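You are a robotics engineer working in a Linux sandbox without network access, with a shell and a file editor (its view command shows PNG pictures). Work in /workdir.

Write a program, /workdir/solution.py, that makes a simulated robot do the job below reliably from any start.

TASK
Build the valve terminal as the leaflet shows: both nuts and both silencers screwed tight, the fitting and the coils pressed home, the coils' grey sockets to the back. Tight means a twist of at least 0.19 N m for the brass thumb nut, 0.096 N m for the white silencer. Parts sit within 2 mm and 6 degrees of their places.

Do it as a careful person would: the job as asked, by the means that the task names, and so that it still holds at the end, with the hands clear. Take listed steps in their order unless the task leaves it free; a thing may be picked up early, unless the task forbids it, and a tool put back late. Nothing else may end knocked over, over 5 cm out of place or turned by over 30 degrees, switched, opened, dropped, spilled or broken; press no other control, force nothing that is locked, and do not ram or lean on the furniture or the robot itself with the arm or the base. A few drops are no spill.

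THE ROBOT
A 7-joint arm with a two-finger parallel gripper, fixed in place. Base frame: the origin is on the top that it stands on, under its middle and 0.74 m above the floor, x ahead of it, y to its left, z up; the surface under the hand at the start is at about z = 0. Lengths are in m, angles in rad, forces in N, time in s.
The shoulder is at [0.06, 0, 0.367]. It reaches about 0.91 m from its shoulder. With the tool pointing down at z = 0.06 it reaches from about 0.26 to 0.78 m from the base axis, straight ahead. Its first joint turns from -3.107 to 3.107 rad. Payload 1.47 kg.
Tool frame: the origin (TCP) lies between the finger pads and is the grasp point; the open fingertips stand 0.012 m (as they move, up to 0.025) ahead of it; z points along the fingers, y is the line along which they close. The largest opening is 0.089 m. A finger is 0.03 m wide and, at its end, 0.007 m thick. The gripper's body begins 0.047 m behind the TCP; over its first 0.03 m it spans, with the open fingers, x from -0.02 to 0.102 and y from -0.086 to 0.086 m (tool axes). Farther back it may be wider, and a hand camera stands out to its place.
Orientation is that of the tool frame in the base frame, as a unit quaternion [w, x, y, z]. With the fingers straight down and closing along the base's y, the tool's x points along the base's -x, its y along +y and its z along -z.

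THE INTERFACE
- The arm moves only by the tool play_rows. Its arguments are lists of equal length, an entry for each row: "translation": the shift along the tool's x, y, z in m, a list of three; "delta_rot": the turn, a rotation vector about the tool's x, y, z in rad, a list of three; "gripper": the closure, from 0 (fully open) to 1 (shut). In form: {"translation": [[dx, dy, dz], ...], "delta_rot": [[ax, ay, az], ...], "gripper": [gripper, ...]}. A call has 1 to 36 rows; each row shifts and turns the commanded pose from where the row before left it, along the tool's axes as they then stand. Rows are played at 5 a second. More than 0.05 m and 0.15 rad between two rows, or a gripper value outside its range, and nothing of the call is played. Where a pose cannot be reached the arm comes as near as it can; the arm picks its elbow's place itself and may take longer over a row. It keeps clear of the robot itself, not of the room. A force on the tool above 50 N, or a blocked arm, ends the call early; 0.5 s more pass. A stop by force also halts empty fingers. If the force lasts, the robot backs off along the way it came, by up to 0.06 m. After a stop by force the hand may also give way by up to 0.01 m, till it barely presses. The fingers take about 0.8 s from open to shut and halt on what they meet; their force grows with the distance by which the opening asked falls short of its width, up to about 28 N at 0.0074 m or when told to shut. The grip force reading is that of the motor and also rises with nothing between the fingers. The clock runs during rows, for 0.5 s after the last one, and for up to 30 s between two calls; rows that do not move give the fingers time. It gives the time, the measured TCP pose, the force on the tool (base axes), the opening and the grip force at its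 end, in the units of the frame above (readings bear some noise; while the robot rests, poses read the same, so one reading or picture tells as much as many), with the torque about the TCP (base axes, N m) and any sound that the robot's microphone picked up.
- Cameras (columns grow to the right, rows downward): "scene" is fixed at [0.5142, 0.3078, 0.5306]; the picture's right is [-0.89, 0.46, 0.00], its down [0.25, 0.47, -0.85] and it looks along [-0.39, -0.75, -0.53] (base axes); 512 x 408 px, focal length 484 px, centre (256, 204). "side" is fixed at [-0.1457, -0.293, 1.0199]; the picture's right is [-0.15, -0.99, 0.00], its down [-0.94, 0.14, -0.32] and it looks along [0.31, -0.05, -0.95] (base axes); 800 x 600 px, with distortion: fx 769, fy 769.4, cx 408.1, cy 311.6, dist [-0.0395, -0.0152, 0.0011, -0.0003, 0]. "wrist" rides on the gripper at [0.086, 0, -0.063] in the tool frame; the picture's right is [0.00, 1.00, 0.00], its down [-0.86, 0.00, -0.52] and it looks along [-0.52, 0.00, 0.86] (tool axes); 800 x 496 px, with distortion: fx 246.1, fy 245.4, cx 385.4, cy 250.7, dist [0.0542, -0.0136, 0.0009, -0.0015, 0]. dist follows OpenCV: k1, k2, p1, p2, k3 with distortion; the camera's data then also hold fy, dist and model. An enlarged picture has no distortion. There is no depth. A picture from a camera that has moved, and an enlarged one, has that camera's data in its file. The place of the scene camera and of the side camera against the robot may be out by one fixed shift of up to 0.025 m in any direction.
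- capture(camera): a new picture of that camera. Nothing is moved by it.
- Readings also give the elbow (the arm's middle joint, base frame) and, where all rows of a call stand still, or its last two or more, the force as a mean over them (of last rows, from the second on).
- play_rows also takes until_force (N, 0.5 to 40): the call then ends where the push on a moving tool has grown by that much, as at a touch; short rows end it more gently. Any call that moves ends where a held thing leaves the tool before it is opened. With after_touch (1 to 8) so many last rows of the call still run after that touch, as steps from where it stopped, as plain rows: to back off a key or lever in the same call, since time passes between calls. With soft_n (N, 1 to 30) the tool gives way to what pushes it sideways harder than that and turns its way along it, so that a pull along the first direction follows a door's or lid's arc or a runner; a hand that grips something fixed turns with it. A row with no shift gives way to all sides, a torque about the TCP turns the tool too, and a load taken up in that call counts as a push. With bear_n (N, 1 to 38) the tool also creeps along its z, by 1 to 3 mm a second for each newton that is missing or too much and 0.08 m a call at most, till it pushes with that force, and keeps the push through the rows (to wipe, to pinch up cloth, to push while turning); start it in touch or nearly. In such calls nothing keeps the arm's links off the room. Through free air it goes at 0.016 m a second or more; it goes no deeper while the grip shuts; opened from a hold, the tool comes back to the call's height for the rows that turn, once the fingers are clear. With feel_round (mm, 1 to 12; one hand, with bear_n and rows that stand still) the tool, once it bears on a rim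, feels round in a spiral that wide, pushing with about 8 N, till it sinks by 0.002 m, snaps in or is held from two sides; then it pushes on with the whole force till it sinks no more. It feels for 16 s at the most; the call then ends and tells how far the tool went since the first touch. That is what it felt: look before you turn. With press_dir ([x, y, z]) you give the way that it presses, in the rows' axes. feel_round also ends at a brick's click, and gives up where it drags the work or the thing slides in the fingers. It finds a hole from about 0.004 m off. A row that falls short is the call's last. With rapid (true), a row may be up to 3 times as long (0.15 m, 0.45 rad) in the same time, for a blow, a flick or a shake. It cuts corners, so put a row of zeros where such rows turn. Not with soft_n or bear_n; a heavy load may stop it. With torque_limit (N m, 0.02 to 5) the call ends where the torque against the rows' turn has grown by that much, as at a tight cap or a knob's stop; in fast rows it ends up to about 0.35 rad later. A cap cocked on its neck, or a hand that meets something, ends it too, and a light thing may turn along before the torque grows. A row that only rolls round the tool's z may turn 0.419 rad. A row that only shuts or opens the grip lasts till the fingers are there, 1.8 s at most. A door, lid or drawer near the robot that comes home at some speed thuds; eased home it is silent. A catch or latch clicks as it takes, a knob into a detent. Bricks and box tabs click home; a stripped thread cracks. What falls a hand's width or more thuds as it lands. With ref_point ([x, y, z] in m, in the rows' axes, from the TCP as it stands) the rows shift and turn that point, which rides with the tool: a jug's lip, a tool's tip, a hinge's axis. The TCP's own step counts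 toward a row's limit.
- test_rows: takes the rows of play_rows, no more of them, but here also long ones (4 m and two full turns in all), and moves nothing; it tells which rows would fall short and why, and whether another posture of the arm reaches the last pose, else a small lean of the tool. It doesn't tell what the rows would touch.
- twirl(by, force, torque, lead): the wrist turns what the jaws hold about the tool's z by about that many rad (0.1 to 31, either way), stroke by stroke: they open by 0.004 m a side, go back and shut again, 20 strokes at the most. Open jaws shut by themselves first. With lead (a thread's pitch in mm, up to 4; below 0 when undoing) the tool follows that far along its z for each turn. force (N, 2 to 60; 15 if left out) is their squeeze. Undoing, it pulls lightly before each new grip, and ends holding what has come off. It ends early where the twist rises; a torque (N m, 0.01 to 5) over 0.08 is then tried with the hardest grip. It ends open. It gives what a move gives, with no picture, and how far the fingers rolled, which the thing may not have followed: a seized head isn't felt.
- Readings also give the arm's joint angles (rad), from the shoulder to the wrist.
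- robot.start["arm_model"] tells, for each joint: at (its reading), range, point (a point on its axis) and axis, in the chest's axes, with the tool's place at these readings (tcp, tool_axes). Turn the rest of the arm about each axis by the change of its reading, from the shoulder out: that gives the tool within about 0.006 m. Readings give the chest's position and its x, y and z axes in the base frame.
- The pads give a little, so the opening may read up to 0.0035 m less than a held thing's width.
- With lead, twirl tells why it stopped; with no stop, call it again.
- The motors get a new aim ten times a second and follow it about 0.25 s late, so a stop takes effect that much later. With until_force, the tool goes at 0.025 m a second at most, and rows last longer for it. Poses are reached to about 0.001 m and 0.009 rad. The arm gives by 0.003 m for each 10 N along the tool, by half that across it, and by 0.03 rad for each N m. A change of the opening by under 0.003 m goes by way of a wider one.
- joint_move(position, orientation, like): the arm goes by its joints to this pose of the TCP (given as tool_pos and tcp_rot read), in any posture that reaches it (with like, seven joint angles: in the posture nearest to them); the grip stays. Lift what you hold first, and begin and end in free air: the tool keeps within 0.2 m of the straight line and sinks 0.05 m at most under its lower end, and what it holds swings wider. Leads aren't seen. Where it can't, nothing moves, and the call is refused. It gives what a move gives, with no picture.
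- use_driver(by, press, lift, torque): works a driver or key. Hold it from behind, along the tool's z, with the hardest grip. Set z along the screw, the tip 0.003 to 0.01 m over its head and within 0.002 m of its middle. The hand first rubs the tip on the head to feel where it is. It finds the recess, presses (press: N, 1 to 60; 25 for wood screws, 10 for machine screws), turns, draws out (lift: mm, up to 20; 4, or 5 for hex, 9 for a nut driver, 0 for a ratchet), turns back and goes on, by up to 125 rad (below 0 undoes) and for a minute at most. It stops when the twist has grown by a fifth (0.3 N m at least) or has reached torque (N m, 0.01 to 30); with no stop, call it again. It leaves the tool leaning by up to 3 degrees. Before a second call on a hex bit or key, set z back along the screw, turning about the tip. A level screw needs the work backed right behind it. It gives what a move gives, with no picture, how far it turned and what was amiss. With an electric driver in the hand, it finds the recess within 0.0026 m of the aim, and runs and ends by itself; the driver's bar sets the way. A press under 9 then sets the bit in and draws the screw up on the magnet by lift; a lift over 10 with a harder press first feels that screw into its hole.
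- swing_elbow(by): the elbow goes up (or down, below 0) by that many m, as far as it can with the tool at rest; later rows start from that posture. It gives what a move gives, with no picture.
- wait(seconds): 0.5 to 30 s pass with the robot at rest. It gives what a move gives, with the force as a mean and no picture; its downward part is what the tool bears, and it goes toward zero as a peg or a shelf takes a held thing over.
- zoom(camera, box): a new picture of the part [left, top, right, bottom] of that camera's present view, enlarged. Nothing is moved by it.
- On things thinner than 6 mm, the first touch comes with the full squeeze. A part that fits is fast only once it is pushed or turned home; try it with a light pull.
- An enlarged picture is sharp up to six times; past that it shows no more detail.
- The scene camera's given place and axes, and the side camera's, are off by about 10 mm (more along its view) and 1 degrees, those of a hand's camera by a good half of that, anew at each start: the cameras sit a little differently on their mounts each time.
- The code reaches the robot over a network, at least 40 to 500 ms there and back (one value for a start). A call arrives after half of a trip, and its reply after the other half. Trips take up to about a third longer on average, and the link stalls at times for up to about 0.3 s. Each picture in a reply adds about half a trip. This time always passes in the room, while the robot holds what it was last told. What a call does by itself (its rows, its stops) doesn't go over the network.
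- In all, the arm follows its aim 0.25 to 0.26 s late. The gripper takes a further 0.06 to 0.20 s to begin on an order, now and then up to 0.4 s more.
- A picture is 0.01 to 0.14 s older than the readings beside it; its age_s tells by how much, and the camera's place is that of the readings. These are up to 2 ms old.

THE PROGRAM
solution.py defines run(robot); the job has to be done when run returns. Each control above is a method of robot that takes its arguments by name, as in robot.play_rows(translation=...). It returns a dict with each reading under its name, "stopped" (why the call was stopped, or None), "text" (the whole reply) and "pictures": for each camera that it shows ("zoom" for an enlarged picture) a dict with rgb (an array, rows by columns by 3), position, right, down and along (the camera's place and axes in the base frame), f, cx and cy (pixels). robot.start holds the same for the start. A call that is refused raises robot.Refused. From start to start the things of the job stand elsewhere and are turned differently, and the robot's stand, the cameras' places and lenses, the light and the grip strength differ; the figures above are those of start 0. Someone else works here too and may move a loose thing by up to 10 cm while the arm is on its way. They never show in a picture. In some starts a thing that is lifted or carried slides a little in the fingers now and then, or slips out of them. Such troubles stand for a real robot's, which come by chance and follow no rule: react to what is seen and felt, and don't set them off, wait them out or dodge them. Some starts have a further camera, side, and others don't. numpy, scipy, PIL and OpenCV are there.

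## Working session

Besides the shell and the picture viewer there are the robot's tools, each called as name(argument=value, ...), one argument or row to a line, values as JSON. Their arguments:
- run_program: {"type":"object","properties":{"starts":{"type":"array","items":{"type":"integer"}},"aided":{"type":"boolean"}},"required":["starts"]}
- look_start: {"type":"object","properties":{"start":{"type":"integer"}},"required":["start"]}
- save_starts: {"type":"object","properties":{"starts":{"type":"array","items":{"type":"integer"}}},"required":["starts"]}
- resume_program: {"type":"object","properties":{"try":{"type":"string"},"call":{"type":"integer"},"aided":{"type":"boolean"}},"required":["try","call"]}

Start 0 reads:
clock: 0.0
tool_pos: [0.3016, -0.2336, 0.3046]
tcp_rot: [0.0, 0.0, 1.0, 0.0]
ft_force: [-0.1, -0.1, -0.7]
wrist_torque: [0.0, -0.01, 0.0]
finger_gap: 0.0887
finger_force: 0.0
joint angles: [-0.855, -0.435, 0.08, 2.525, 0.04, 1.049, 2.34]
elbow: [0.0123, 0.0594, 0.6535]
chest position: [0.0001, 0.0001, 0.367]
chest axes: [[1.0, -0.0002, 0.0], [0.0002, 1.0, 0.0], [0.0, 0.0, 1.0]]
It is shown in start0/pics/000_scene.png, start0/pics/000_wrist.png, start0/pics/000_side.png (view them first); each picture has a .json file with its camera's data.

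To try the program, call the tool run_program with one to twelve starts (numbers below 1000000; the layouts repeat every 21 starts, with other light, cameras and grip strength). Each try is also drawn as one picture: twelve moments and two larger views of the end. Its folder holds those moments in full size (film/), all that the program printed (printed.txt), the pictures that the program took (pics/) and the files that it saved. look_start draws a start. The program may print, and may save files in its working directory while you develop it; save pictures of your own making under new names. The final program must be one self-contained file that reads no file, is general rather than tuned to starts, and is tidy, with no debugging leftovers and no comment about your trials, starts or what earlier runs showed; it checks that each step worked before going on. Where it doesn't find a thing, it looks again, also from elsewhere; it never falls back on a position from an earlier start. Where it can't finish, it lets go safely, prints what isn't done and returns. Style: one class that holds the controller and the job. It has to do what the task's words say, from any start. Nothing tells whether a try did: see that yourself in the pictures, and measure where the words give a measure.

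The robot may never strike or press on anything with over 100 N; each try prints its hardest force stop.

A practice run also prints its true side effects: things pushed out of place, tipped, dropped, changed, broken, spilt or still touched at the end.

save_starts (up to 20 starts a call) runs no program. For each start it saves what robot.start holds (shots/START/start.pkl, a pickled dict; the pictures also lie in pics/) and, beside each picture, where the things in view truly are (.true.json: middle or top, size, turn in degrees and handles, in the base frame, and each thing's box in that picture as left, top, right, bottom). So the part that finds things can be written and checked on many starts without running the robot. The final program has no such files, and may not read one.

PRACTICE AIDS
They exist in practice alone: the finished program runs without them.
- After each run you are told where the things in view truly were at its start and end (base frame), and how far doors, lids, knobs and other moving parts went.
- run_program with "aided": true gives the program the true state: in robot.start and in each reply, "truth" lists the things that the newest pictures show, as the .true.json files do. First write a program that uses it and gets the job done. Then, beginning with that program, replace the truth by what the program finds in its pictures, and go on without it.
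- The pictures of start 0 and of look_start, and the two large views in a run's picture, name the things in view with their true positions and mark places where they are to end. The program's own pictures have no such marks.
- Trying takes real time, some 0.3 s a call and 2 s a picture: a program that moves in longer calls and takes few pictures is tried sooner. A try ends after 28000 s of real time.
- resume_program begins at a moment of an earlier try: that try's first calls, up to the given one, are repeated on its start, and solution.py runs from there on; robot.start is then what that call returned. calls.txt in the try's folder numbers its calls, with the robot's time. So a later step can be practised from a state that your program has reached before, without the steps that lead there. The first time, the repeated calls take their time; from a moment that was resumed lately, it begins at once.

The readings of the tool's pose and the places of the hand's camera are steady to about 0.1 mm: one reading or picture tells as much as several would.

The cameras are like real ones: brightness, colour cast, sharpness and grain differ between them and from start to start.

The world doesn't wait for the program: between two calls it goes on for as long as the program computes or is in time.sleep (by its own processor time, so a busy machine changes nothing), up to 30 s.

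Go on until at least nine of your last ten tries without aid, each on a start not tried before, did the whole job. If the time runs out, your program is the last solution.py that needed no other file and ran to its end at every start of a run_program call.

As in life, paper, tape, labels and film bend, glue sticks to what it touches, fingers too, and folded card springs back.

```bash
cd /workdir; ls -laR . | head -50; cat start0/pics/*.json; nproc; free -g; python3 -c "import cv2,scipy,numpy;print(cv2.__version__,scipy.__version__,numpy.__version__)"; python3 --version
```

```text
.:
total 16
drwxr-xr-x  4 agent agent 4096 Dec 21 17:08 .
drwxr-xr-x 22 root  root  4096 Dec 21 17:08 ..
drwxr-xr-x  2 agent agent 4096 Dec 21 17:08 pics
drwxr-xr-x  3 agent agent 4096 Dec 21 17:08 start0

./pics:
total 8
drwxr-xr-x 2 agent agent 4096 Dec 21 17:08 .
drwxr-xr-x 4 agent agent 4096 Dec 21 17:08 ..

./start0:
total 12
drwxr-xr-x 3 agent agent 4096 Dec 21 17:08 .
drwxr-xr-x 4 agent agent 4096 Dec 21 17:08 ..
drwxr-xr-x 2 agent agent 4096 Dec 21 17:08 pics

./start0/pics:
total 1328
drwxr-xr-x 2 agent agent   4096 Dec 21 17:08 .
drwxr-xr-x 3 agent agent   4096 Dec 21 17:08 ..
-rw-r--r-- 1 agent agent    198 Jan  1  1970 000_scene.json
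-rw-r--r-- 1 agent agent 282968 Jan  1  1970 000_scene.png
-rw-r--r-- 1 agent agent    279 Jan  1  1970 000_side.json
-rw-r--r-- 1 agent agent 561871 Jan  1  1970 000_side.png
-rw-r--r-- 1 agent agent    274 Jan  1  1970 000_wrist.json
-rw-r--r-- 1 agent agent 483870 Jan  1  1970 000_wrist.png
{"position": [0.5142, 0.3078, 0.5306], "right": [-0.8877, 0.4604, 0.0], "down": [0.2461, 0.4746, -0.8451], "along": [-0.3891, -0.7502, -0.5346], "f": 484.1, "cx": 256.0, "cy": 204.0, "age_s": 0.038}{"position": [-0.1457, -0.293, 1.0199], "right": [-0.1514, -0.9885, 0.0], "down": [-0.9374, 0.1435, -0.3174], "along": [0.3138, -0.048, -0.9483], "f": 769.0, "cx": 408.1, "cy": 311.6, "fy": 769.4, "dist": [-0.0395, -0.0152, 0.0011, -0.0003, 0], "model": "radial", "age_s": 0.022}{"position": [0.2168, -0.2332, 0.3675], "right": [-0.0, 1.0, -0.0004], "down": [0.8559, 0.0002, 0.5172], "along": [0.5172, -0.0003, -0.8559], "f": 246.1, "cx": 385.4, "cy": 250.7, "fy": 245.4, "dist": [0.0542, -0.0136, 0.0009, -0.0015, 0], "model": "radial", "age_s": 0.036}2
               total        used        free      shared  buff/cache   available
Mem:               3           0           3           0           0           3
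Swap:              0           0           0
4.12.0 1.16.1 2.3.5
Python 3.13.15
```

View /workdir/start0/pics/000_scene.png

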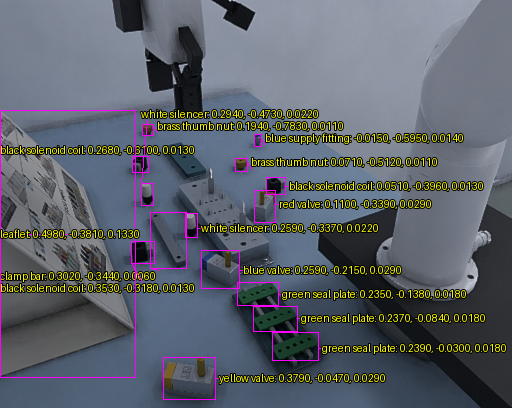

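View /workdir/start0/pics/000_wrist.png

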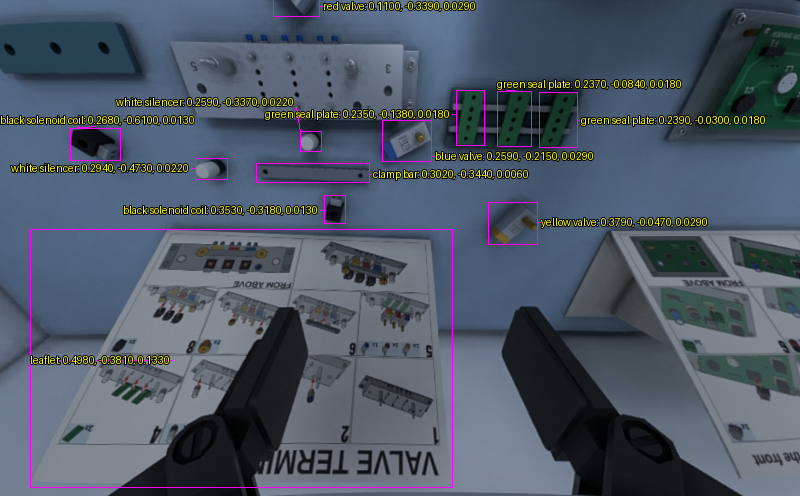

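View /workdir/start0/pics/000_side.png

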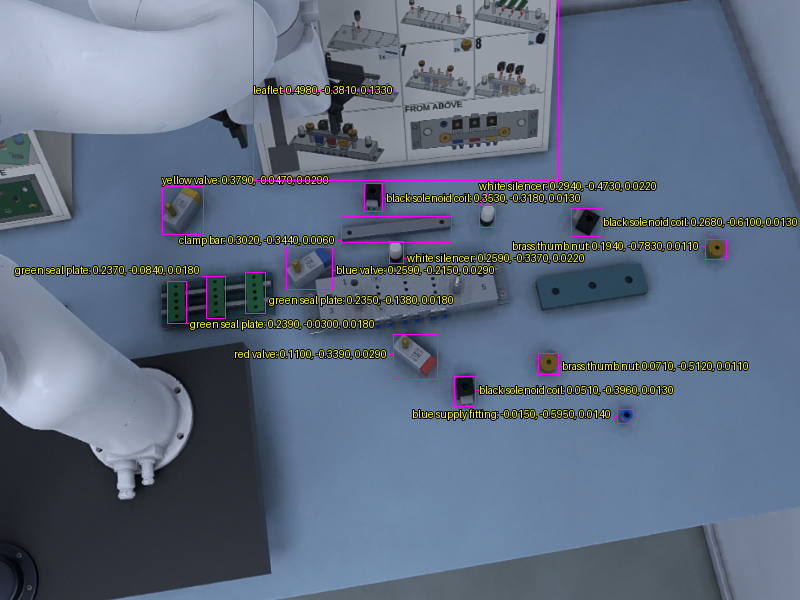

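save_starts(
  starts=[0,1,2,3,4,5,6,7,8,9,10,11,12,13,14,15,16,17,18,19],
)

```text
shots/0: start.pkl, pics/000_scene.true.json, pics/000_wrist.true.json, pics/000_side.true.json
shots/1: start.pkl, pics/000_scene.true.json, pics/000_wrist.true.json, pics/000_side.true.json
shots/2: start.pkl, pics/000_scene.true.json, pics/000_wrist.true.json, pics/000_side.true.json
shots/3: start.pkl, pics/000_scene.true.json, pics/000_wrist.true.json, pics/000_side.true.json
shots/4: start.pkl, pics/000_scene.true.json, pics/000_wrist.true.json, pics/000_side.true.json
shots/5: start.pkl, pics/000_scene.true.json, pics/000_wrist.true.json, pics/000_side.true.json
shots/6: start.pkl, pics/000_scene.true.json, pics/000_wrist.true.json, pics/000_side.true.json
shots/7: start.pkl, pics/000_scene.true.json, pics/000_wrist.true.json, pics/000_side.true.json
shots/8: start.pkl, pics/000_scene.true.json, pics/000_wrist.true.json, pics/000_side.true.json
shots/9: start.pkl, pics/000_scene.true.json, pics/000_wrist.true.json, pics/000_side.true.json
shots/10: start.pkl, pics/000_scene.true.json, pics/000_wrist.true.json, pics/000_side.true.json
shots/11: start.pkl, pics/000_scene.true.json, pics/000_wrist.true.json, pics/000_side.true.json
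shots/12: start.pkl, pics/000_scene.true.json, pics/000_wrist.true.json, pics/000_side.true.json
shots/13: start.pkl, pics/000_scene.true.json, pics/000_wrist.true.json, pics/000_side.true.json
shots/14: start.pkl, pics/000_scene.true.json, pics/000_wrist.true.json, pics/000_side.true.json
shots/15: start.pkl, pics/000_scene.true.json, pics/000_wrist.true.json, pics/000_side.true.json
shots/16: start.pkl, pics/000_scene.true.json, pics/000_wrist.true.json, pics/000_side.true.json
shots/17: start.pkl, pics/000_scene.true.json, pics/000_wrist.true.json, pics/000_side.true.json
shots/18: start.pkl, pics/000_scene.true.json, pics/000_wrist.true.json, pics/000_side.true.json
shots/19: start.pkl, pics/000_scene.true.json, pics/000_wrist.true.json, pics/000_side.true.json
```

look_start(
  start=1,
)

```text
clock: 0.0
tool_pos: [0.3994, 0.2831, 0.3779]
tcp_rot: [0.0, 0.0, 1.0, 0.0]
ft_force: [-0.1, 0.2, -0.1]
wrist_torque: [0.03, -0.01, -0.07]
finger_gap: 0.0889
finger_force: 0.1
joint angles: [0.609, -0.12, 0.08, 2.026, 0.01, 1.236, -2.456]
elbow: [0.069, 0.0131, 0.6651]
chest position: [-0.0003, -0.0001, 0.367]
chest axes: [[1.0, 0.0004, 0.0], [-0.0004, 1.0, 0.0], [0.0, 0.0, 1.0]]
pictures: runs/002_start1/pics/000_scene.png, runs/002_start1/pics/000_wrist.png, runs/002_start1/pics/000_side.png
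```

```bash
cd /workdir; ls -la shots/0 shots/0/pics; cat shots/0/pics/000_side.true.json; echo; python3 -c "
import pickle
d=pickle.load(open('shots/0/start.pkl','rb'))
for k,v in d.items():
    if k=='pictures':
        for c,p in v.items(): print(c,{a:(b if a!='rgb' else b.shape) for a,b in p.items()})
    else: print(k,repr(v))
"
```

```text
shots/0:
total 3196
drwxr-xr-x  3 agent agent    4096 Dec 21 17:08 .
drwxr-xr-x 22 agent agent    4096 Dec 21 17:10 ..
drwxr-xr-x  2 agent agent    4096 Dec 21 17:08 pics
-rw-r--r--  1 agent agent 3260389 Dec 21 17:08 start.pkl

shots/0/pics:
total 1300
drwxr-xr-x 2 agent agent   4096 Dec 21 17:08 .
drwxr-xr-x 3 agent agent   4096 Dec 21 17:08 ..
-rw-r--r-- 1 agent agent    198 Jan  1  1970 000_scene.json
-rw-r--r-- 1 agent agent 259588 Jan  1  1970 000_scene.png
-rw-r--r-- 1 agent agent   2822 Jan  1  1970 000_scene.true.json
-rw-r--r-- 1 agent agent    279 Jan  1  1970 000_side.json
-rw-r--r-- 1 agent agent 554366 Jan  1  1970 000_side.png
-rw-r--r-- 1 agent agent   2823 Jan  1  1970 000_side.true.json
-rw-r--r-- 1 agent agent    274 Jan  1  1970 000_wrist.json
-rw-r--r-- 1 agent agent 476219 Jan  1  1970 000_wrist.png
-rw-r--r-- 1 agent agent   2702 Jan  1  1970 000_wrist.true.json
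{"time_s": 0.0, "things": [{"name": "green seal plate", "centre": [0.239, -0.03, 0.018], "size": [0.023, 0.058, 0.003], "yaw": -92.0, "tilt": 0, "foot_top_z": [0.016, 0.019], "box": [167, 281, 186, 323]}, {"name": "blue valve", "centre": [0.259, -0.215, 0.029], "size": [0.023, 0.058, 0.058], "yaw": 26.0, "tilt": 0, "foot_top_z": [0.0, 0.058], "box": [286, 247, 332, 289]}, {"name": "green seal plate", "centre": [0.237, -0.084, 0.018], "size": [0.023, 0.058, 0.003], "yaw": -92.0, "tilt": 0, "foot_top_z": [0.016, 0.019], "box": [206, 276, 225, 318]}, {"name": "red valve", "centre": [0.11, -0.339, 0.029], "size": [0.023, 0.058, 0.058], "yaw": -48.0, "tilt": 0, "foot_top_z": [0.0, 0.058], "box": [393, 334, 437, 379]}, {"name": "green seal plate", "centre": [0.235, -0.138, 0.018], "size": [0.023, 0.058, 0.003], "yaw": -92.0, "tilt": 0, "foot_top_z": [0.016, 0.019], "box": [245, 272, 265, 313]}, {"name": "yellow valve", "centre": [0.379, -0.047, 0.029], "size": [0.023, 0.058, 0.058], "yaw": 53.0, "tilt": 0, "foot_top_z": [0.0, 0.058], "box": [162, 186, 203, 234]}, {"name": "clamp bar", "centre": [0.302, -0.344, 0.006], "size": [0.156, 0.016, 0.012], "yaw": -92.0, "tilt": 0, "foot_top_z": [0.0, 0.012], "box": [341, 216, 451, 242]}, {"name": "black solenoid coil", "centre": [0.051, -0.396, 0.013], "size": [0.023, 0.034, 0.026], "yaw": 88.0, "tilt": 0, "foot_top_z": [0.0, 0.026], "box": [454, 376, 475, 406]}, {"name": "black solenoid coil", "centre": [0.353, -0.318, 0.013], "size": [0.023, 0.034, 0.026], "yaw": 76.0, "tilt": 0, "foot_top_z": [0.0, 0.026], "box": [364, 183, 382, 211]}, {"name": "black solenoid coil", "centre": [0.268, -0.61, 0.013], "size": [0.023, 0.034, 0.026], "yaw": -42.0, "tilt": 0, "foot_top_z": [0.0, 0.026], "box": [571, 208, 601, 236]}, {"name": "brass thumb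 nut", "centre": [0.071, -0.512, 0.011], "size": [0.025, 0.025, 0.021], "yaw": 141.0, "tilt": 0, "foot_top_z": [0.0, 0.021], "box": [538, 353, 558, 374]}, {"name": "brass thumb nut", "centre": [0.194, -0.783, 0.011], "size": [0.025, 0.025, 0.021], "yaw": 69.0, "tilt": 0, "foot_top_z": [0.0, 0.021], "box": [705, 239, 726, 259]}, {"name": "white silencer", "centre": [0.259, -0.337, 0.022], "size": [0.02, 0.02, 0.043], "yaw": -40.0, "tilt": 0, "foot_top_z": [0.0, 0.043], "box": [389, 241, 403, 263]}, {"name": "white silencer", "centre": [0.294, -0.473, 0.022], "size": [0.02, 0.02, 0.043], "yaw": 24.0, "tilt": 0, "foot_top_z": [0.0, 0.043], "box": [479, 205, 495, 227]}, {"name": "blue supply fitting", "centre": [-0.015, -0.595, 0.014], "size": [0.015, 0.015, 0.028], "yaw": -1.0, "tilt": 0, "foot_top_z": [0.0, 0.029], "box": [617, 409, 633, 423]}, {"name": "leaflet", "centre": [0.498, -0.381, 0.133], "size": [0.42, 0.193, 0.265], "yaw": -93.0, "tilt": 0, "foot_top_z": [0.0, 0.265], "box": [253, -5, 558, 180]}]}
stopped None
text 'clock: 0.0\ntool_pos: [0.3016, -0.2336, 0.3046]\ntcp_rot: [0.0, 0.0, 1.0, 0.0]\nft_force: [-0.1, -0.1, -0.7]\nwrist_torque: [0.0, -0.01, 0.0]\nfinger_gap: 0.0887\nfinger_force: 0.0\njoint angles: [-0.855, -0.435, 0.08, 2.525, 0.04, 1.049, 2.34]\nelbow: [0.0123, 0.0594, 0.6535]\nchest position: [0.0001, 0.0001, 0.367]\nchest axes: [[1.0, -0.0002, 0.0], [0.0002, 1.0, 0.0], [0.0, 0.0, 1.0]]'
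clock 0.0
tool_pos [0.3016, -0.2336, 0.3046]
tcp_rot [0.0, 0.0, 1.0, 0.0]
ft_force [-0.1, -0.1, -0.7]
wrist_torque [0.0, -0.01, 0.0]
finger_gap 0.0887
finger_force 0.0
joint angles [-0.855, -0.435, 0.08, 2.525, 0.04, 1.049, 2.34]
elbow [0.0123, 0.0594, 0.6535]
chest position [0.0001, 0.0001, 0.367]
chest axes [[1.0, -0.0002, 0.0], [0.0002, 1.0, 0.0], [0.0, 0.0, 1.0]]
scene {'position': array([0.5142, 0.3078, 0.5306]), 'right': array([-0.8877,  0.4604,  0.    ]), 'down': array([ 0.2461,  0.4746, -0.8451]), 'along': array([-0.3891, -0.7502, -0.5346]), 'f': 484.1, 'cx': 256.0, 'cy': 204.0, 'age_s': 0.038, 'rgb': (408, 512, 3)}
wrist {'position': array([ 0.2168, -0.2332,  0.3675]), 'right': array([-0.e+00,  1.e+00, -4.e-04]), 'down': array([8.559e-01, 2.000e-04, 5.172e-01]), 'along': array([ 5.172e-01, -3.000e-04, -8.559e-01]), 'f': 246.1, 'cx': 385.4, 'cy': 250.7, 'fy': 245.4, 'dist': array([ 0.0542, -0.0136,  0.0009, -0.0015,  0.    ]), 'model': 'radial', 'age_s': 0.036, 'rgb': (496, 800, 3)}
side {'position': array([-0.1457, -0.293 ,  1.0199]), 'right': array([-0.1514, -0.9885,  0.    ]), 'down': array([-0.9374,  0.1435, -0.3174]), 'along': array([ 0.3138, -0.048 , -0.9483]), 'f': 769.0, 'cx': 408.1, 'cy': 311.6, 'fy': 769.4, 'dist': array([-0.0395, -0.0152,  0.0011, -0.0003,  0.    ]), 'model': 'radial', 'age_s': 0.022, 'rgb': (600, 800, 3)}
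arm_model {'at': [-0.85573, -0.43494, 0.08098, 2.52619, 0.03927, 1.04947, 2.33996], 'range': [[-3.05433, 3.05433], [-2.02458, 2.05949], [-3.05433, 3.05433], [-0.05236, 3.15905], [-3.05433, 3.05433], [-1.65806, 3.10669], [-3.05433, 3.05433]], 'point': [[0.06, 0.0, 0.0], [0.06, 0.0, 0.0], [-0.021, 0.0932, 0.2658], [0.0134, 0.0602, 0.2878], [0.2489, -0.1788, 0.1844], [0.2489, -0.1788, 0.1844], [0.3018, -0.2335, 0.0874]], 'axis': [[0.0, 0.0, 1.0], [0.755, 0.6557, 0.0], [-0.2763, 0.3181, 0.9069], [0.7044, 0.709, -0.0341], [0.603, -0.6231, -0.4981], [0.7186, 0.6954, 0.0], [-0.0001, 0.0, -1.0]], 'slides': [False, False, False, False, False, False, False], 'tcp': [0.3017, -0.2334, -0.0624], 'tool_axes': [[-1.0, 0.0002, 0.0001], [0.0002, 1.0, 0.0], [-0.0001, 0.0, -1.0]]}
```

View /workdir/runs/002_start1/pics/000_side.png

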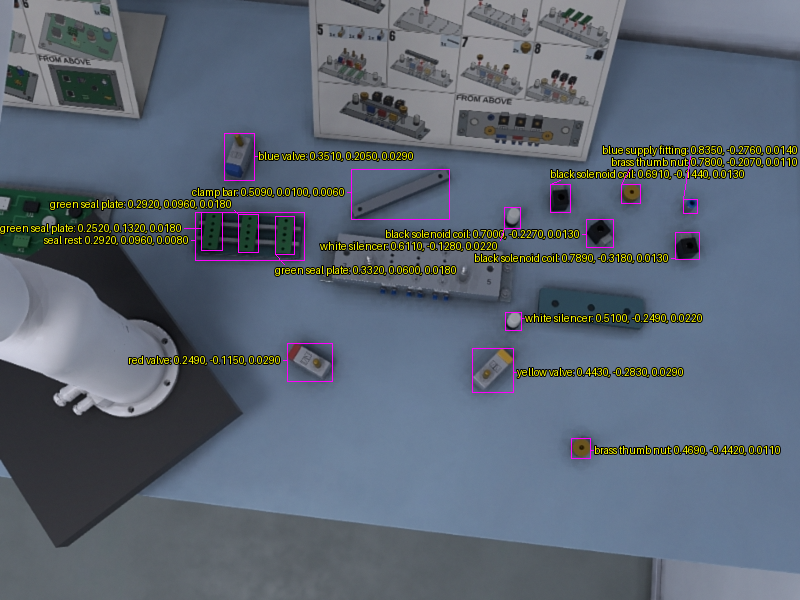

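View /workdir/runs/002_start1/pics/000_scene.png

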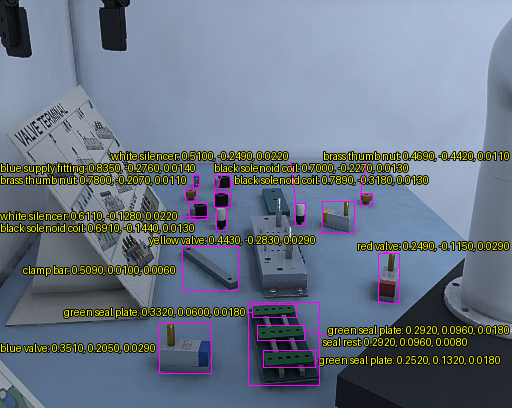

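```bash
cd /workdir; mkdir -p tmp; cat > tmp/mont.py <<'E'
import cv2,numpy as np,pickle,json
for cam in ['side','scene','wrist']:
  for b in range(0,20,10):
    ims=[]
    for s in range(b,b+10):
        im=cv2.imread(f'shots/{s}/pics/000_{cam}.png')
        print(s,cam,im.shape) if cam!='xx' and b==0 else None
        im=cv2.resize(im,(520,390 if cam!='wrist' else 322),interpolation=cv2.INTER_AREA)
        cv2.putText(im,str(s),(5,25),0,0.9,(0,255,255),2)
        ims.append(im)
    ims+= [np.zeros_like(ims[0])]*2
    cv2.imwrite(f'tmp/m_{cam}_{b}.png',np.vstack([np.hstack(ims[i:i+3]) for i in range(0,12,3)]))
for s in range(20):
    d=pickle.load(open(f'shots/{s}/start.pkl','rb'))
    print(s,d['tool_pos'],d['tcp_rot'],{c:(np.round(p['position'],2).tolist(),p['f'],p['rgb'].shape) for c,p in d['pictures'].items()})
E
python3 tmp/mont.py | tail -20
```

```text
0 [0.3016, -0.2336, 0.3046] [0.0, 0.0, 1.0, 0.0] {'scene': ([0.51, 0.31, 0.53], 484.1, (408, 512, 3)), 'wrist': ([0.22, -0.23, 0.37], 246.1, (496, 800, 3)), 'side': ([-0.15, -0.29, 1.02], 769.0, (600, 800, 3))}
1 [0.3994, 0.2831, 0.3779] [0.0, 0.0, 1.0, 0.0] {'scene': ([-0.06, 0.56, 0.42], 531.2, (408, 512, 3)), 'wrist': ([0.31, 0.28, 0.44], 246.1, (496, 800, 3)), 'side': ([0.23, -0.38, 1.08], 752.5, (600, 800, 3))}
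2 [0.4636, -0.2171, 0.2918] [0.0, 0.0, 1.0, 0.0] {'scene': ([0.21, 0.47, 0.68], 219.7, (408, 512, 3)), 'wrist': ([0.38, -0.22, 0.35], 246.1, (496, 800, 3)), 'side': ([0.3, -0.0, 1.05], 593.2, (600, 800, 3))}
3 [0.4501, -0.1088, 0.2757] [0.0, -0.001, 1.0, 0.0] {'scene': ([0.01, 0.42, 0.45], 543.5, (408, 512, 3)), 'wrist': ([0.36, -0.11, 0.34], 246.1, (496, 800, 3)), 'side': ([0.36, -0.44, 0.97], 715.1, (600, 800, 3))}
4 [0.2515, -0.4064, 0.3176] [0.0, -0.001, 1.0, 0.0] {'scene': ([0.06, 0.49, 0.55], 444.4, (408, 512, 3)), 'wrist': ([0.16, -0.41, 0.38], 246.1, (496, 800, 3)), 'side': ([0.26, -0.31, 1.04], 611.8, (600, 800, 3))}
5 [0.4277, 0.2326, 0.347] [0.001, 0.0, 1.0, 0.0] {'scene': ([0.68, 1.03, 0.36], 421.4, (408, 512, 3)), 'wrist': ([0.34, 0.23, 0.41], 246.1, (496, 800, 3)), 'side': ([0.42, -0.05, 1.11], 616.3, (600, 800, 3))}
6 [0.3804, -0.343, 0.359] [0.0, 0.0, 1.0, 0.0] {'scene': ([-0.07, 0.46, 0.39], 489.0, (408, 512, 3)), 'wrist': ([0.29, -0.34, 0.42], 246.1, (496, 800, 3)), 'side': ([0.32, -0.68, 1.33], 798.7, (600, 800, 3))}
7 [0.4522, 0.0981, 0.2812] [0.0, 0.0, 1.0, 0.0] {'scene': ([-0.08, 0.51, 0.39], 496.6, (408, 512, 3)), 'wrist': ([0.37, 0.1, 0.34], 246.1, (496, 800, 3)), 'side': ([0.33, -0.37, 1.03], 702.4, (600, 800, 3))}
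8 [0.4894, 0.2136, 0.2884] [0.0, 0.0, 1.0, 0.0] {'scene': ([0.48, 0.91, 0.55], 507.9, (408, 512, 3)), 'wrist': ([0.4, 0.21, 0.35], 246.1, (496, 800, 3)), 'side': ([0.5, -0.04, 1.07], 761.2, (600, 800, 3))}
9 [0.3979, 0.3562, 0.3387] [0.0, 0.0, 1.0, 0.0] {'scene': ([0.23, -0.62, 0.69], 223.0, (408, 512, 3)), 'wrist': ([0.31, 0.36, 0.4], 246.1, (496, 800, 3)), 'side': ([0.54, 0.1, 1.07], 735.2, (600, 800, 3))}
10 [0.4026, 0.2283, 0.3743] [0.0, 0.0, 1.0, 0.0] {'scene': ([-0.19, 0.94, 0.42], 560.5, (408, 512, 3)), 'wrist': ([0.32, 0.23, 0.44], 246.1, (496, 800, 3)), 'side': ([0.34, -0.47, 1.03], 588.0, (600, 800, 3))}
11 [-0.0728, -0.4824, 0.288] [0.0, 0.0, 1.0, 0.0] {'scene': ([0.45, 0.52, 0.39], 519.9, (408, 512, 3)), 'wrist': ([-0.16, -0.48, 0.35], 246.1, (496, 800, 3)), 'side': ([-0.11, -0.61, 1.35], 729.1, (600, 800, 3))}
12 [0.315, -0.2271, 0.3072] [0.0, 0.0, 1.0, 0.0] {'scene': ([0.16, 0.56, 0.53], 455.6, (408, 512, 3)), 'wrist': ([0.23, -0.23, 0.37], 246.1, (496, 800, 3)), 'side': ([0.3, -0.33, 1.09], 629.5, (600, 800, 3))}
13 [0.4594, -0.0587, 0.3204] [0.0, 0.0, 1.0, 0.0] {'scene': ([0.22, 0.47, 0.53], 222.1, (408, 512, 3)), 'wrist': ([0.37, -0.06, 0.38], 246.1, (496, 800, 3)), 'side': ([0.15, -0.33, 1.06], 798.7, (600, 800, 3))}
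14 [0.4506, 0.2865, 0.2739] [0.0, 0.0, 1.0, 0.0] {'scene': ([0.07, -0.62, 0.69], 255.9, (408, 512, 3)), 'wrist': ([0.36, 0.29, 0.34], 246.1, (496, 800, 3)), 'side': ([0.43, -0.07, 1.07], 677.9, (600, 800, 3))}
15 [0.4563, -0.0788, 0.335] [0.0, -0.001, 1.0, 0.0] {'scene': ([-0.15, 0.58, 0.44], 532.7, (408, 512, 3)), 'wrist': ([0.37, -0.08, 0.4], 246.1, (496, 800, 3)), 'side': ([0.41, -0.72, 0.94], 618.2, (600, 800, 3))}
16 [-0.1444, -0.4831, 0.3027] [0.0, 0.0, 1.0, 0.0] {'scene': ([0.38, 0.55, 0.35], 509.2, (408, 512, 3)), 'wrist': ([-0.23, -0.48, 0.37], 246.1, (496, 800, 3)), 'side': ([-0.08, -0.59, 1.02], 592.2, (600, 800, 3))}
17 [0.4624, -0.0135, 0.2842] [0.0, 0.0, 1.0, 0.0] {'scene': ([-0.03, 0.65, 0.34], 560.5, (408, 512, 3)), 'wrist': ([0.38, -0.01, 0.35], 246.1, (496, 800, 3)), 'side': ([0.41, -0.47, 1.04], 660.2, (600, 800, 3))}
18 [0.4406, 0.1419, 0.3306] [0.0, 0.0, 1.0, 0.0] {'scene': ([-0.18, 0.84, 0.56], 560.5, (408, 512, 3)), 'wrist': ([0.35, 0.14, 0.39], 246.1, (496, 800, 3)), 'side': ([0.47, -0.51, 1.01], 582.2, (600, 800, 3))}
19 [0.4626, -0.0205, 0.3227] [0.0, -0.001, 1.0, 0.0] {'scene': ([-0.12, 0.52, 0.38], 514.9, (408, 512, 3)), 'wrist': ([0.38, -0.02, 0.39], 246.1, (496, 800, 3)), 'side': ([0.4, -0.81, 0.77], 685.8, (600, 800, 3))}
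```

View /workdir/tmp/m_side_0.png

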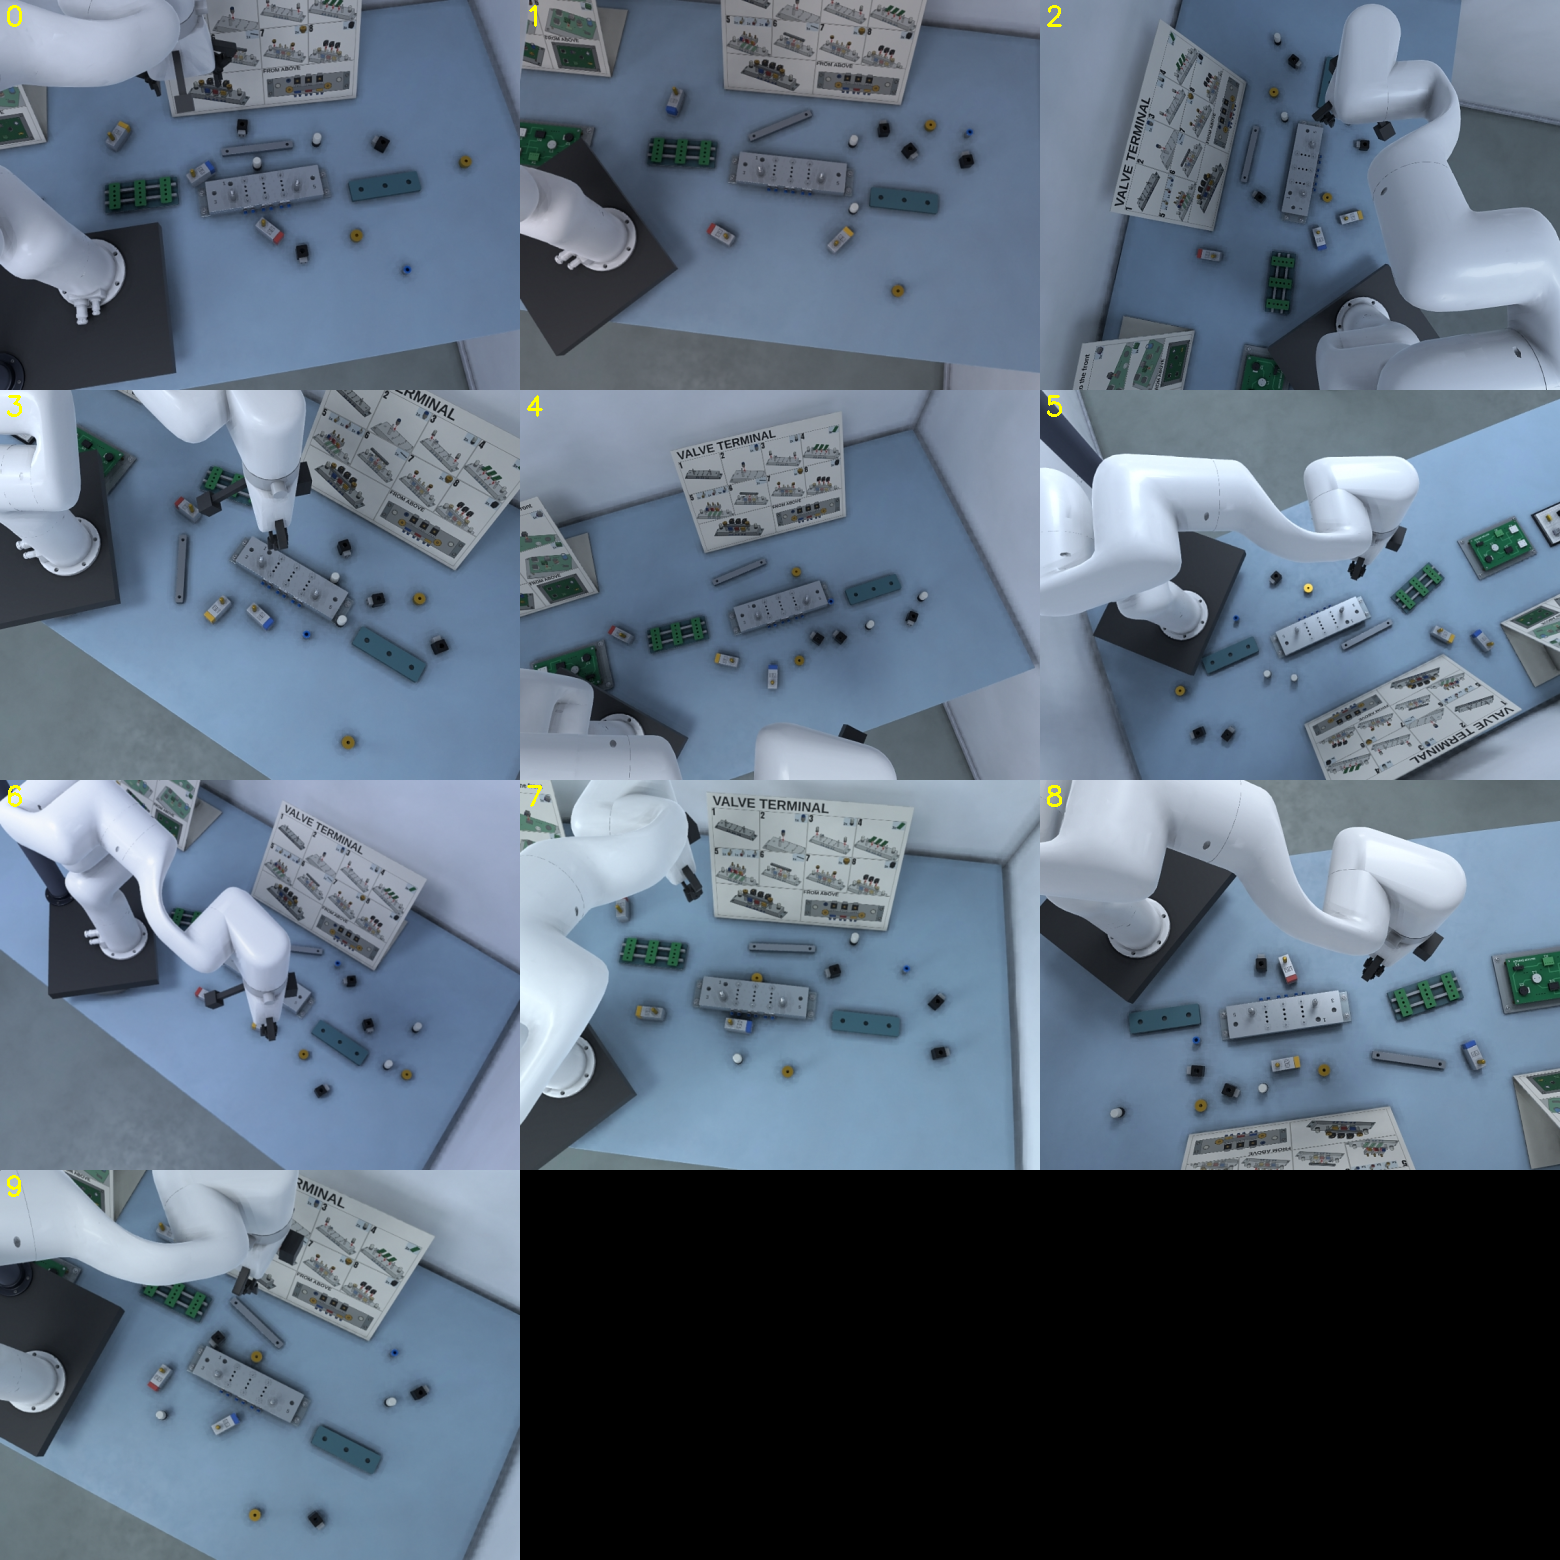

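View /workdir/tmp/m_side_10.png

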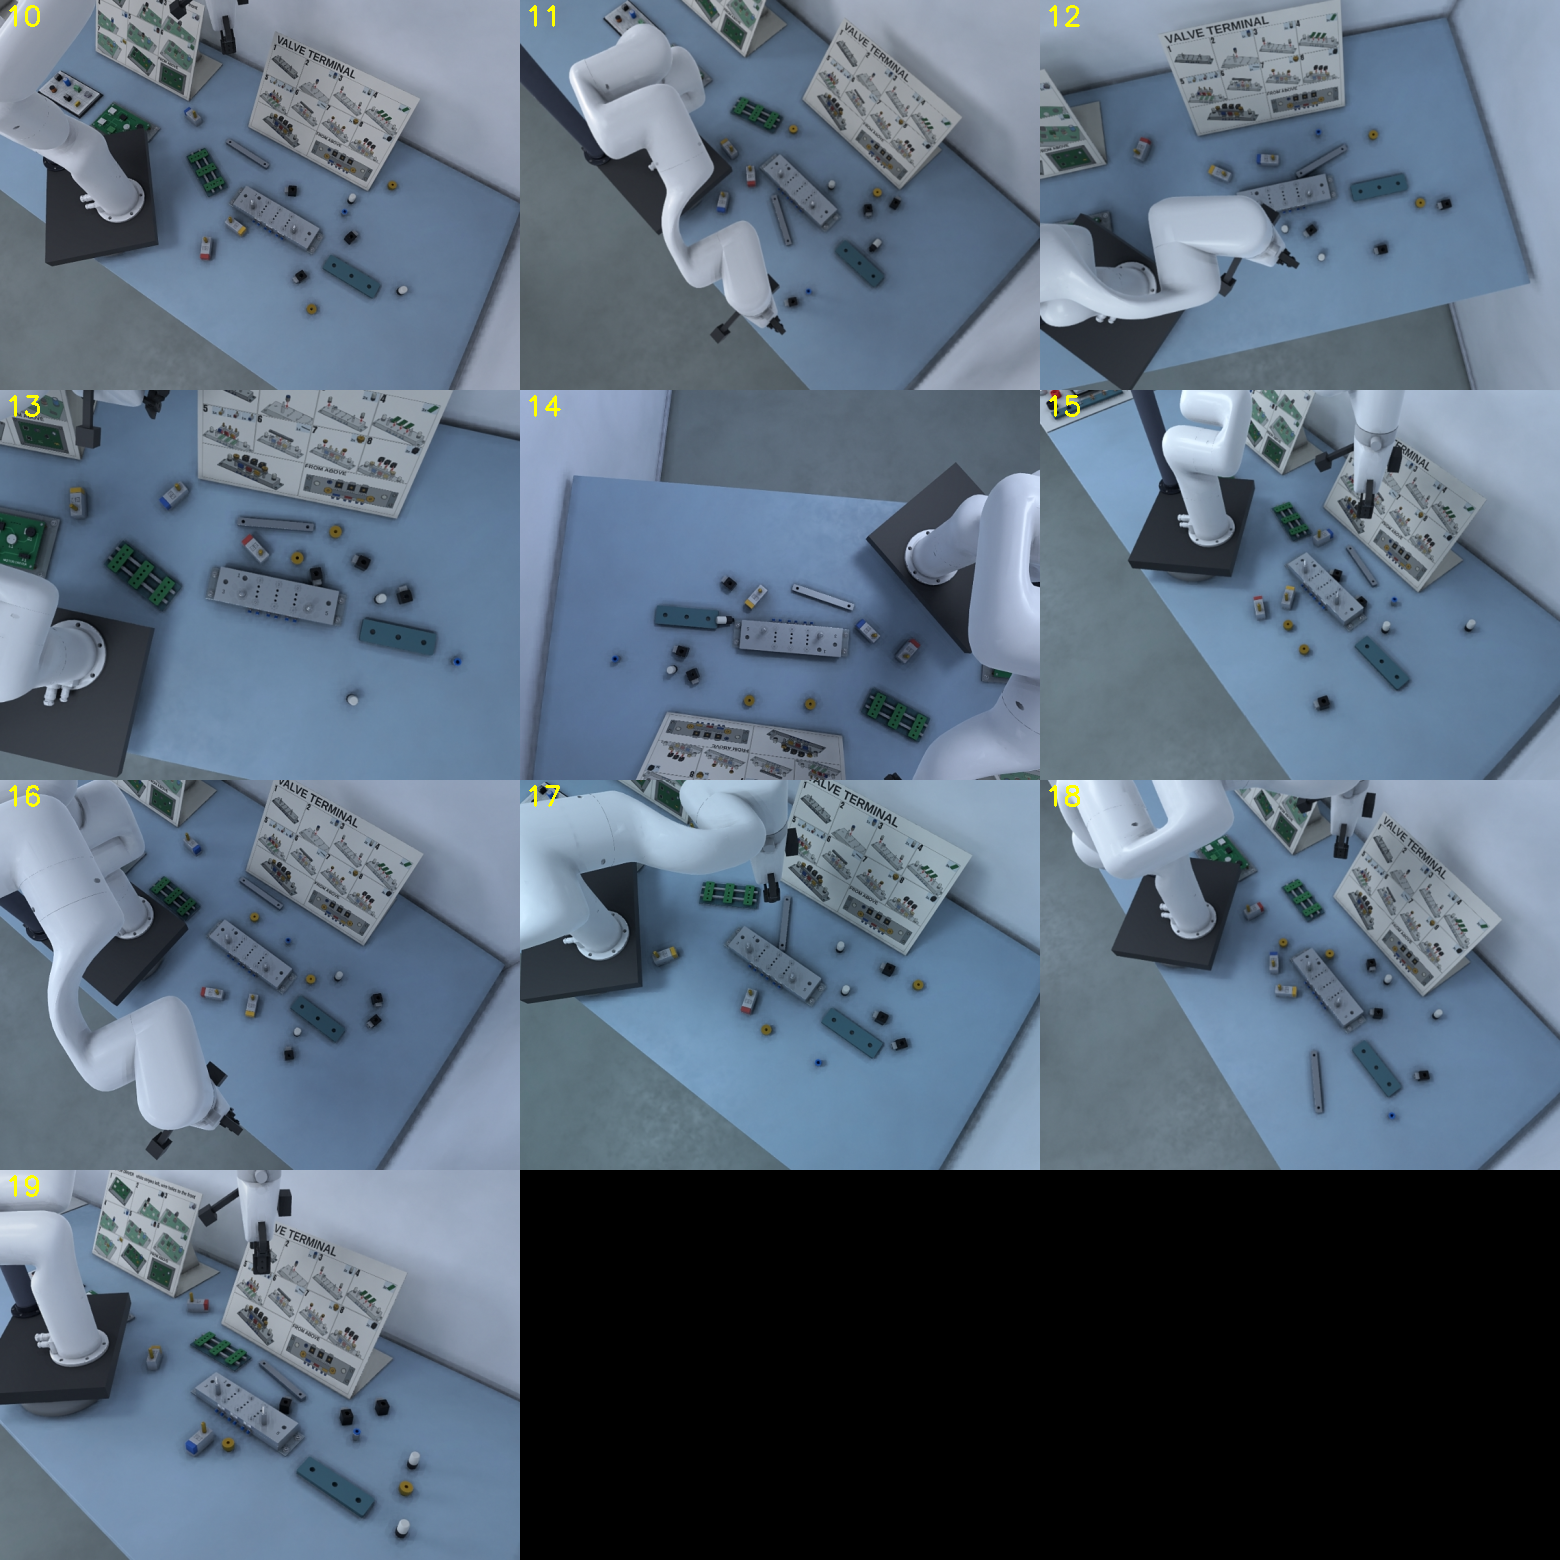

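```bash
cd /workdir; cat > solution.py <<'E'
def run(robot):
    for box in ([295,20,445,130],[440,25,595,135],[295,100,445,215],[440,110,595,230],[265,285,465,385],[470,330,600,420],[145,225,265,305]):
        r=robot.zoom(camera='side',box=box)
        p=r['pictures']['zoom']
        print(r['text'],{k:(v if k!='rgb' else v.shape) for k,v in p.items()})
E
python3 - <<'E'
import json
for s in range(20):
    T={}
    for c in ['scene','side','wrist']:
        for t in json.load(open(f'/workdir/shots/{s}/pics/000_{c}.true.json'))['things']:
            T[(t['name'],tuple(t['centre']))]=t
    names=sorted(k[0] for k in T)
    print(s,len(T),set(names)-{'green seal plate','blue valve','red valve','yellow valve','clamp bar','black solenoid coil','brass thumb nut','white silencer','blue supply fitting','leaflet'},[ (t['name'],t['tilt']) for t in T.values() if t['tilt']], {(t['name'][:9],tuple(t['size']),t['foot_top_z'][0]) for t in T.values()} if s<3 else sorted({t['foot_top_z'][0] for t in T.values()}))
E
```

```text
0 16 set() [] {('green sea', (0.023, 0.058, 0.003), 0.016), ('blue valv', (0.023, 0.058, 0.058), 0.0), ('leaflet', (0.42, 0.193, 0.265), 0.0), ('red valve', (0.023, 0.058, 0.058), 0.0), ('yellow va', (0.023, 0.058, 0.058), 0.0), ('black sol', (0.023, 0.034, 0.026), 0.0), ('brass thu', (0.025, 0.025, 0.021), 0.0), ('blue supp', (0.015, 0.015, 0.028), 0.0), ('clamp bar', (0.156, 0.016, 0.012), 0.0), ('white sil', (0.02, 0.02, 0.043), 0.0)}
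1 16 {'seal rest'} [] {('green sea', (0.023, 0.058, 0.003), 0.016), ('blue valv', (0.023, 0.058, 0.058), 0.0), ('red valve', (0.023, 0.058, 0.058), 0.0), ('yellow va', (0.023, 0.058, 0.058), 0.0), ('black sol', (0.023, 0.034, 0.026), 0.0), ('brass thu', (0.025, 0.025, 0.021), 0.0), ('blue supp', (0.015, 0.015, 0.028), 0.0), ('clamp bar', (0.156, 0.016, 0.012), 0.0), ('white sil', (0.02, 0.02, 0.043), 0.0), ('seal rest', (0.156, 0.064, 0.016), 0.0)}
2 16 {'fitting holder'} [] {('green sea', (0.023, 0.058, 0.003), 0.016), ('blue valv', (0.023, 0.058, 0.058), 0.0), ('red valve', (0.023, 0.058, 0.058), 0.0), ('yellow va', (0.023, 0.058, 0.058), 0.0), ('black sol', (0.023, 0.034, 0.026), 0.0), ('brass thu', (0.025, 0.025, 0.021), 0.0), ('blue supp', (0.015, 0.015, 0.028), 0.0), ('clamp bar', (0.156, 0.016, 0.012), 0.0), ('fitting h', (0.15, 0.044, 0.014), 0.0), ('white sil', (0.02, 0.02, 0.043), 0.0)}
3 16 {'seal rest'} [] [0.0, 0.004, 0.016]
4 15 set() [] [0.0, 0.004, 0.016]
5 16 {'seal rest'} [] [0.0, 0.016]
6 16 {'fitting holder'} [] [0.0, 0.016]
7 16 {'seal rest'} [] [0.0, 0.016]
8 16 {'seal rest'} [] [0.0, 0.016]
9 16 set() [] [0.0, 0.016]
10 16 set() [] [0.0, 0.016]
11 16 {'fitting holder'} [('white silencer', 93)] [-0.003, 0.0, 0.016]
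12 16 {'seal rest'} [] [0.0, 0.016]
13 16 set() [] [0.0, 0.016]
14 16 {'seal rest'} [('white silencer', 65)] [-0.005, 0.0, 0.016]
15 16 set() [] [0.0, 0.016]
16 16 {'fitting holder'} [] [0.0, 0.016]
17 16 {'seal rest'} [] [0.0, 0.016]
18 16 set() [] [0.0, 0.016]
19 16 set() [] [0.0, 0.016]
```

run_program(
  starts=[7],
)

```text
start 7: the program ran to its end; ended at 4 s after 7 calls; force stops 0; side effects: none; picture: runs/003_start7/film.png
truly, at the start (base frame, m): green seal plate middle [0.296, 0.178, 0.018], turned -45.0 degrees; blue valve middle [0.388, -0.13, 0.029], turned 43.0 degrees; green seal plate middle [0.334, 0.14, 0.018], turned -45.0 degrees; red valve middle [0.34, 0.282, 0.029], turned 149.0 degrees; green seal plate middle [0.372, 0.102, 0.018], turned -45.0 degrees; yellow valve middle [0.249, 0.016, 0.029], turned -134.0 degrees; clamp bar middle [0.582, -0.041, 0.006], turned -41.0 degrees; black solenoid coil middle [0.698, -0.456, 0.013], turned -121.0 degrees; black solenoid coil middle [0.635, -0.162, 0.013], turned 68.0 degrees; black solenoid coil middle [0.776, -0.366, 0.013], turned -83.0 degrees; brass thumb nut middle [0.487, -0.067, 0.011], turned -124.0 degrees; brass thumb nut middle [0.409, -0.277, 0.011], turned 62.0 degrees; white silencer middle [0.725, -0.134, 0.022], turned -155.0 degrees; white silencer middle [0.342, -0.189, 0.022], turned -105.0 degrees; blue supply fitting middle [0.769, -0.266, 0.014], turned -67.0 degrees; seal rest middle [0.334, 0.14, 0.008], turned -45.0 degrees
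truly, at the end (base frame, m): green seal plate middle [0.296, 0.178, 0.018], turned -45.0 degrees; blue valve middle [0.388, -0.13, 0.029], turned 43.0 degrees; green seal plate middle [0.334, 0.14, 0.018], turned -45.0 degrees; red valve middle [0.34, 0.282, 0.029], turned 149.0 degrees; green seal plate middle [0.372, 0.102, 0.018], turned -45.0 degrees; yellow valve middle [0.249, 0.016, 0.029], turned -134.0 degrees; clamp bar middle [0.582, -0.041, 0.006], turned -41.0 degrees; black solenoid coil middle [0.698, -0.456, 0.013], turned -121.0 degrees; black solenoid coil middle [0.635, -0.162, 0.013], turned 68.0 degrees; black solenoid coil middle [0.776, -0.366, 0.013], turned -83.0 degrees; brass thumb nut middle [0.487, -0.067, 0.011], turned -124.0 degrees; brass thumb nut middle [0.409, -0.277, 0.011], turned 62.0 degrees; white silencer middle [0.725, -0.134, 0.022], turned -155.0 degrees; white silencer middle [0.342, -0.189, 0.022], turned -105.0 degrees; blue supply fitting middle [0.769, -0.266, 0.014], turned -67.0 degrees; seal rest middle [0.334, 0.14, 0.008], turned -45.0 degrees
5.28 times; it has an f, cx and cy of its own {'position': array([ 0.3284, -0.3741,  1.0295]), 'right': array([ 0.7818, -0.6235,  0.    ]), 'down': array([-0.5895, -0.7392, -0.3257]), 'along': array([ 0.2031,  0.2547, -0.9455]), 'f': 3710.6, 'cx': 602.9, 'cy': 1559.5, 'age_s': 0.077, 'rgb': (602, 800, 3)}
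5.09 times; it has an f, cx and cy of its own {'position': array([ 0.3284, -0.3741,  1.0295]), 'right': array([ 0.7818, -0.6235,  0.    ]), 'down': array([-0.5895, -0.7392, -0.3257]), 'along': array([ 0.2031,  0.2547, -0.9455]), 'f': 3576.7, 'cx': -163.2, 'cy': 1490.0, 'age_s': 0.114, 'rgb': (602, 800, 3)}
5.18 times; it has an f, cx and cy of its own {'position': array([ 0.3284, -0.3741,  1.0295]), 'right': array([ 0.7818, -0.6235,  0.    ]), 'down': array([-0.5895, -0.7392, -0.3257]), 'along': array([ 0.2031,  0.2547, -0.9455]), 'f': 3641.4, 'cx': 598.5, 'cy': 1102.5, 'age_s': 0.13, 'rgb': (602, 800, 3)}
4.95 times; it has an f, cx and cy of its own {'position': array([ 0.3284, -0.3741,  1.0295]), 'right': array([ 0.7818, -0.6235,  0.    ]), 'down': array([-0.5895, -0.7392, -0.3257]), 'along': array([ 0.2031,  0.2547, -0.9455]), 'f': 3479.1, 'cx': -145.5, 'cy': 1005.7, 'age_s': 0.1, 'rgb': (602, 800, 3)}
3.99 times; it has an f, cx and cy of its own {'position': array([ 0.3284, -0.3741,  1.0295]), 'right': array([ 0.7818, -0.6235,  0.    ]), 'down': array([-0.5895, -0.7392, -0.3257]), 'along': array([ 0.2031,  0.2547, -0.9455]), 'f': 2805.3, 'cx': 572.5, 'cy': 207.2, 'age_s': 0.127, 'rgb': (602, 800, 3)}
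6.12 times; it has an f, cx and cy of its own {'position': array([ 0.3284, -0.3741,  1.0295]), 'right': array([ 0.7818, -0.6235,  0.    ]), 'down': array([-0.5895, -0.7392, -0.3257]), 'along': array([ 0.2031,  0.2547, -0.9455]), 'f': 4298.2, 'cx': -379.1, 'cy': -88.0, 'age_s': 0.077, 'rgb': (602, 800, 3)}
6.58 times; it has an f, cx and cy of its own {'position': array([ 0.3284, -0.3741,  1.0295]), 'right': array([ 0.7818, -0.6235,  0.    ]), 'down': array([-0.5895, -0.7392, -0.3257]), 'along': array([ 0.2031,  0.2547, -0.9455]), 'f': 4623.2, 'cx': 1742.9, 'cy': 609.7, 'age_s': 0.093, 'rgb': (602, 800, 3)}
```

```bash
cd /workdir; ls runs/003_start7 runs/003_start7/pics; cat runs/003_start7/calls.txt; python3 - <<'E'
import cv2,numpy as np,glob
f=sorted(glob.glob('/workdir/runs/003_start7/pics/*zoom*.png'))
I=[cv2.imread(x) for x in f]
cv2.imwrite('/workdir/tmp/a.png',np.vstack([np.hstack(I[:2]),np.hstack(I[2:4])]))
cv2.imwrite('/workdir/tmp/b.png',np.vstack([np.hstack(I[4:6]),np.hstack([I[6],I[6]*0])]))
E
```

```text
runs/003_start7:
calls.txt
film
film.png
pics
printed.txt
solution.py

runs/003_start7/pics:
000_scene.json
000_scene.png
000_side.json
000_side.png
000_wrist.json
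000_wrist.png
001_zoom.json
001_zoom.png
002_zoom.json
002_zoom.png
003_zoom.json
003_zoom.png
004_zoom.json
004_zoom.png
005_zoom.json
005_zoom.png
006_zoom.json
006_zoom.png
007_zoom.json
007_zoom.png
1 0.2 s zoom
2 0.8 s zoom
3 1.4 s zoom
4 1.9 s zoom
5 2.5 s zoom
6 3.0 s zoom
7 3.6 s zoom
```

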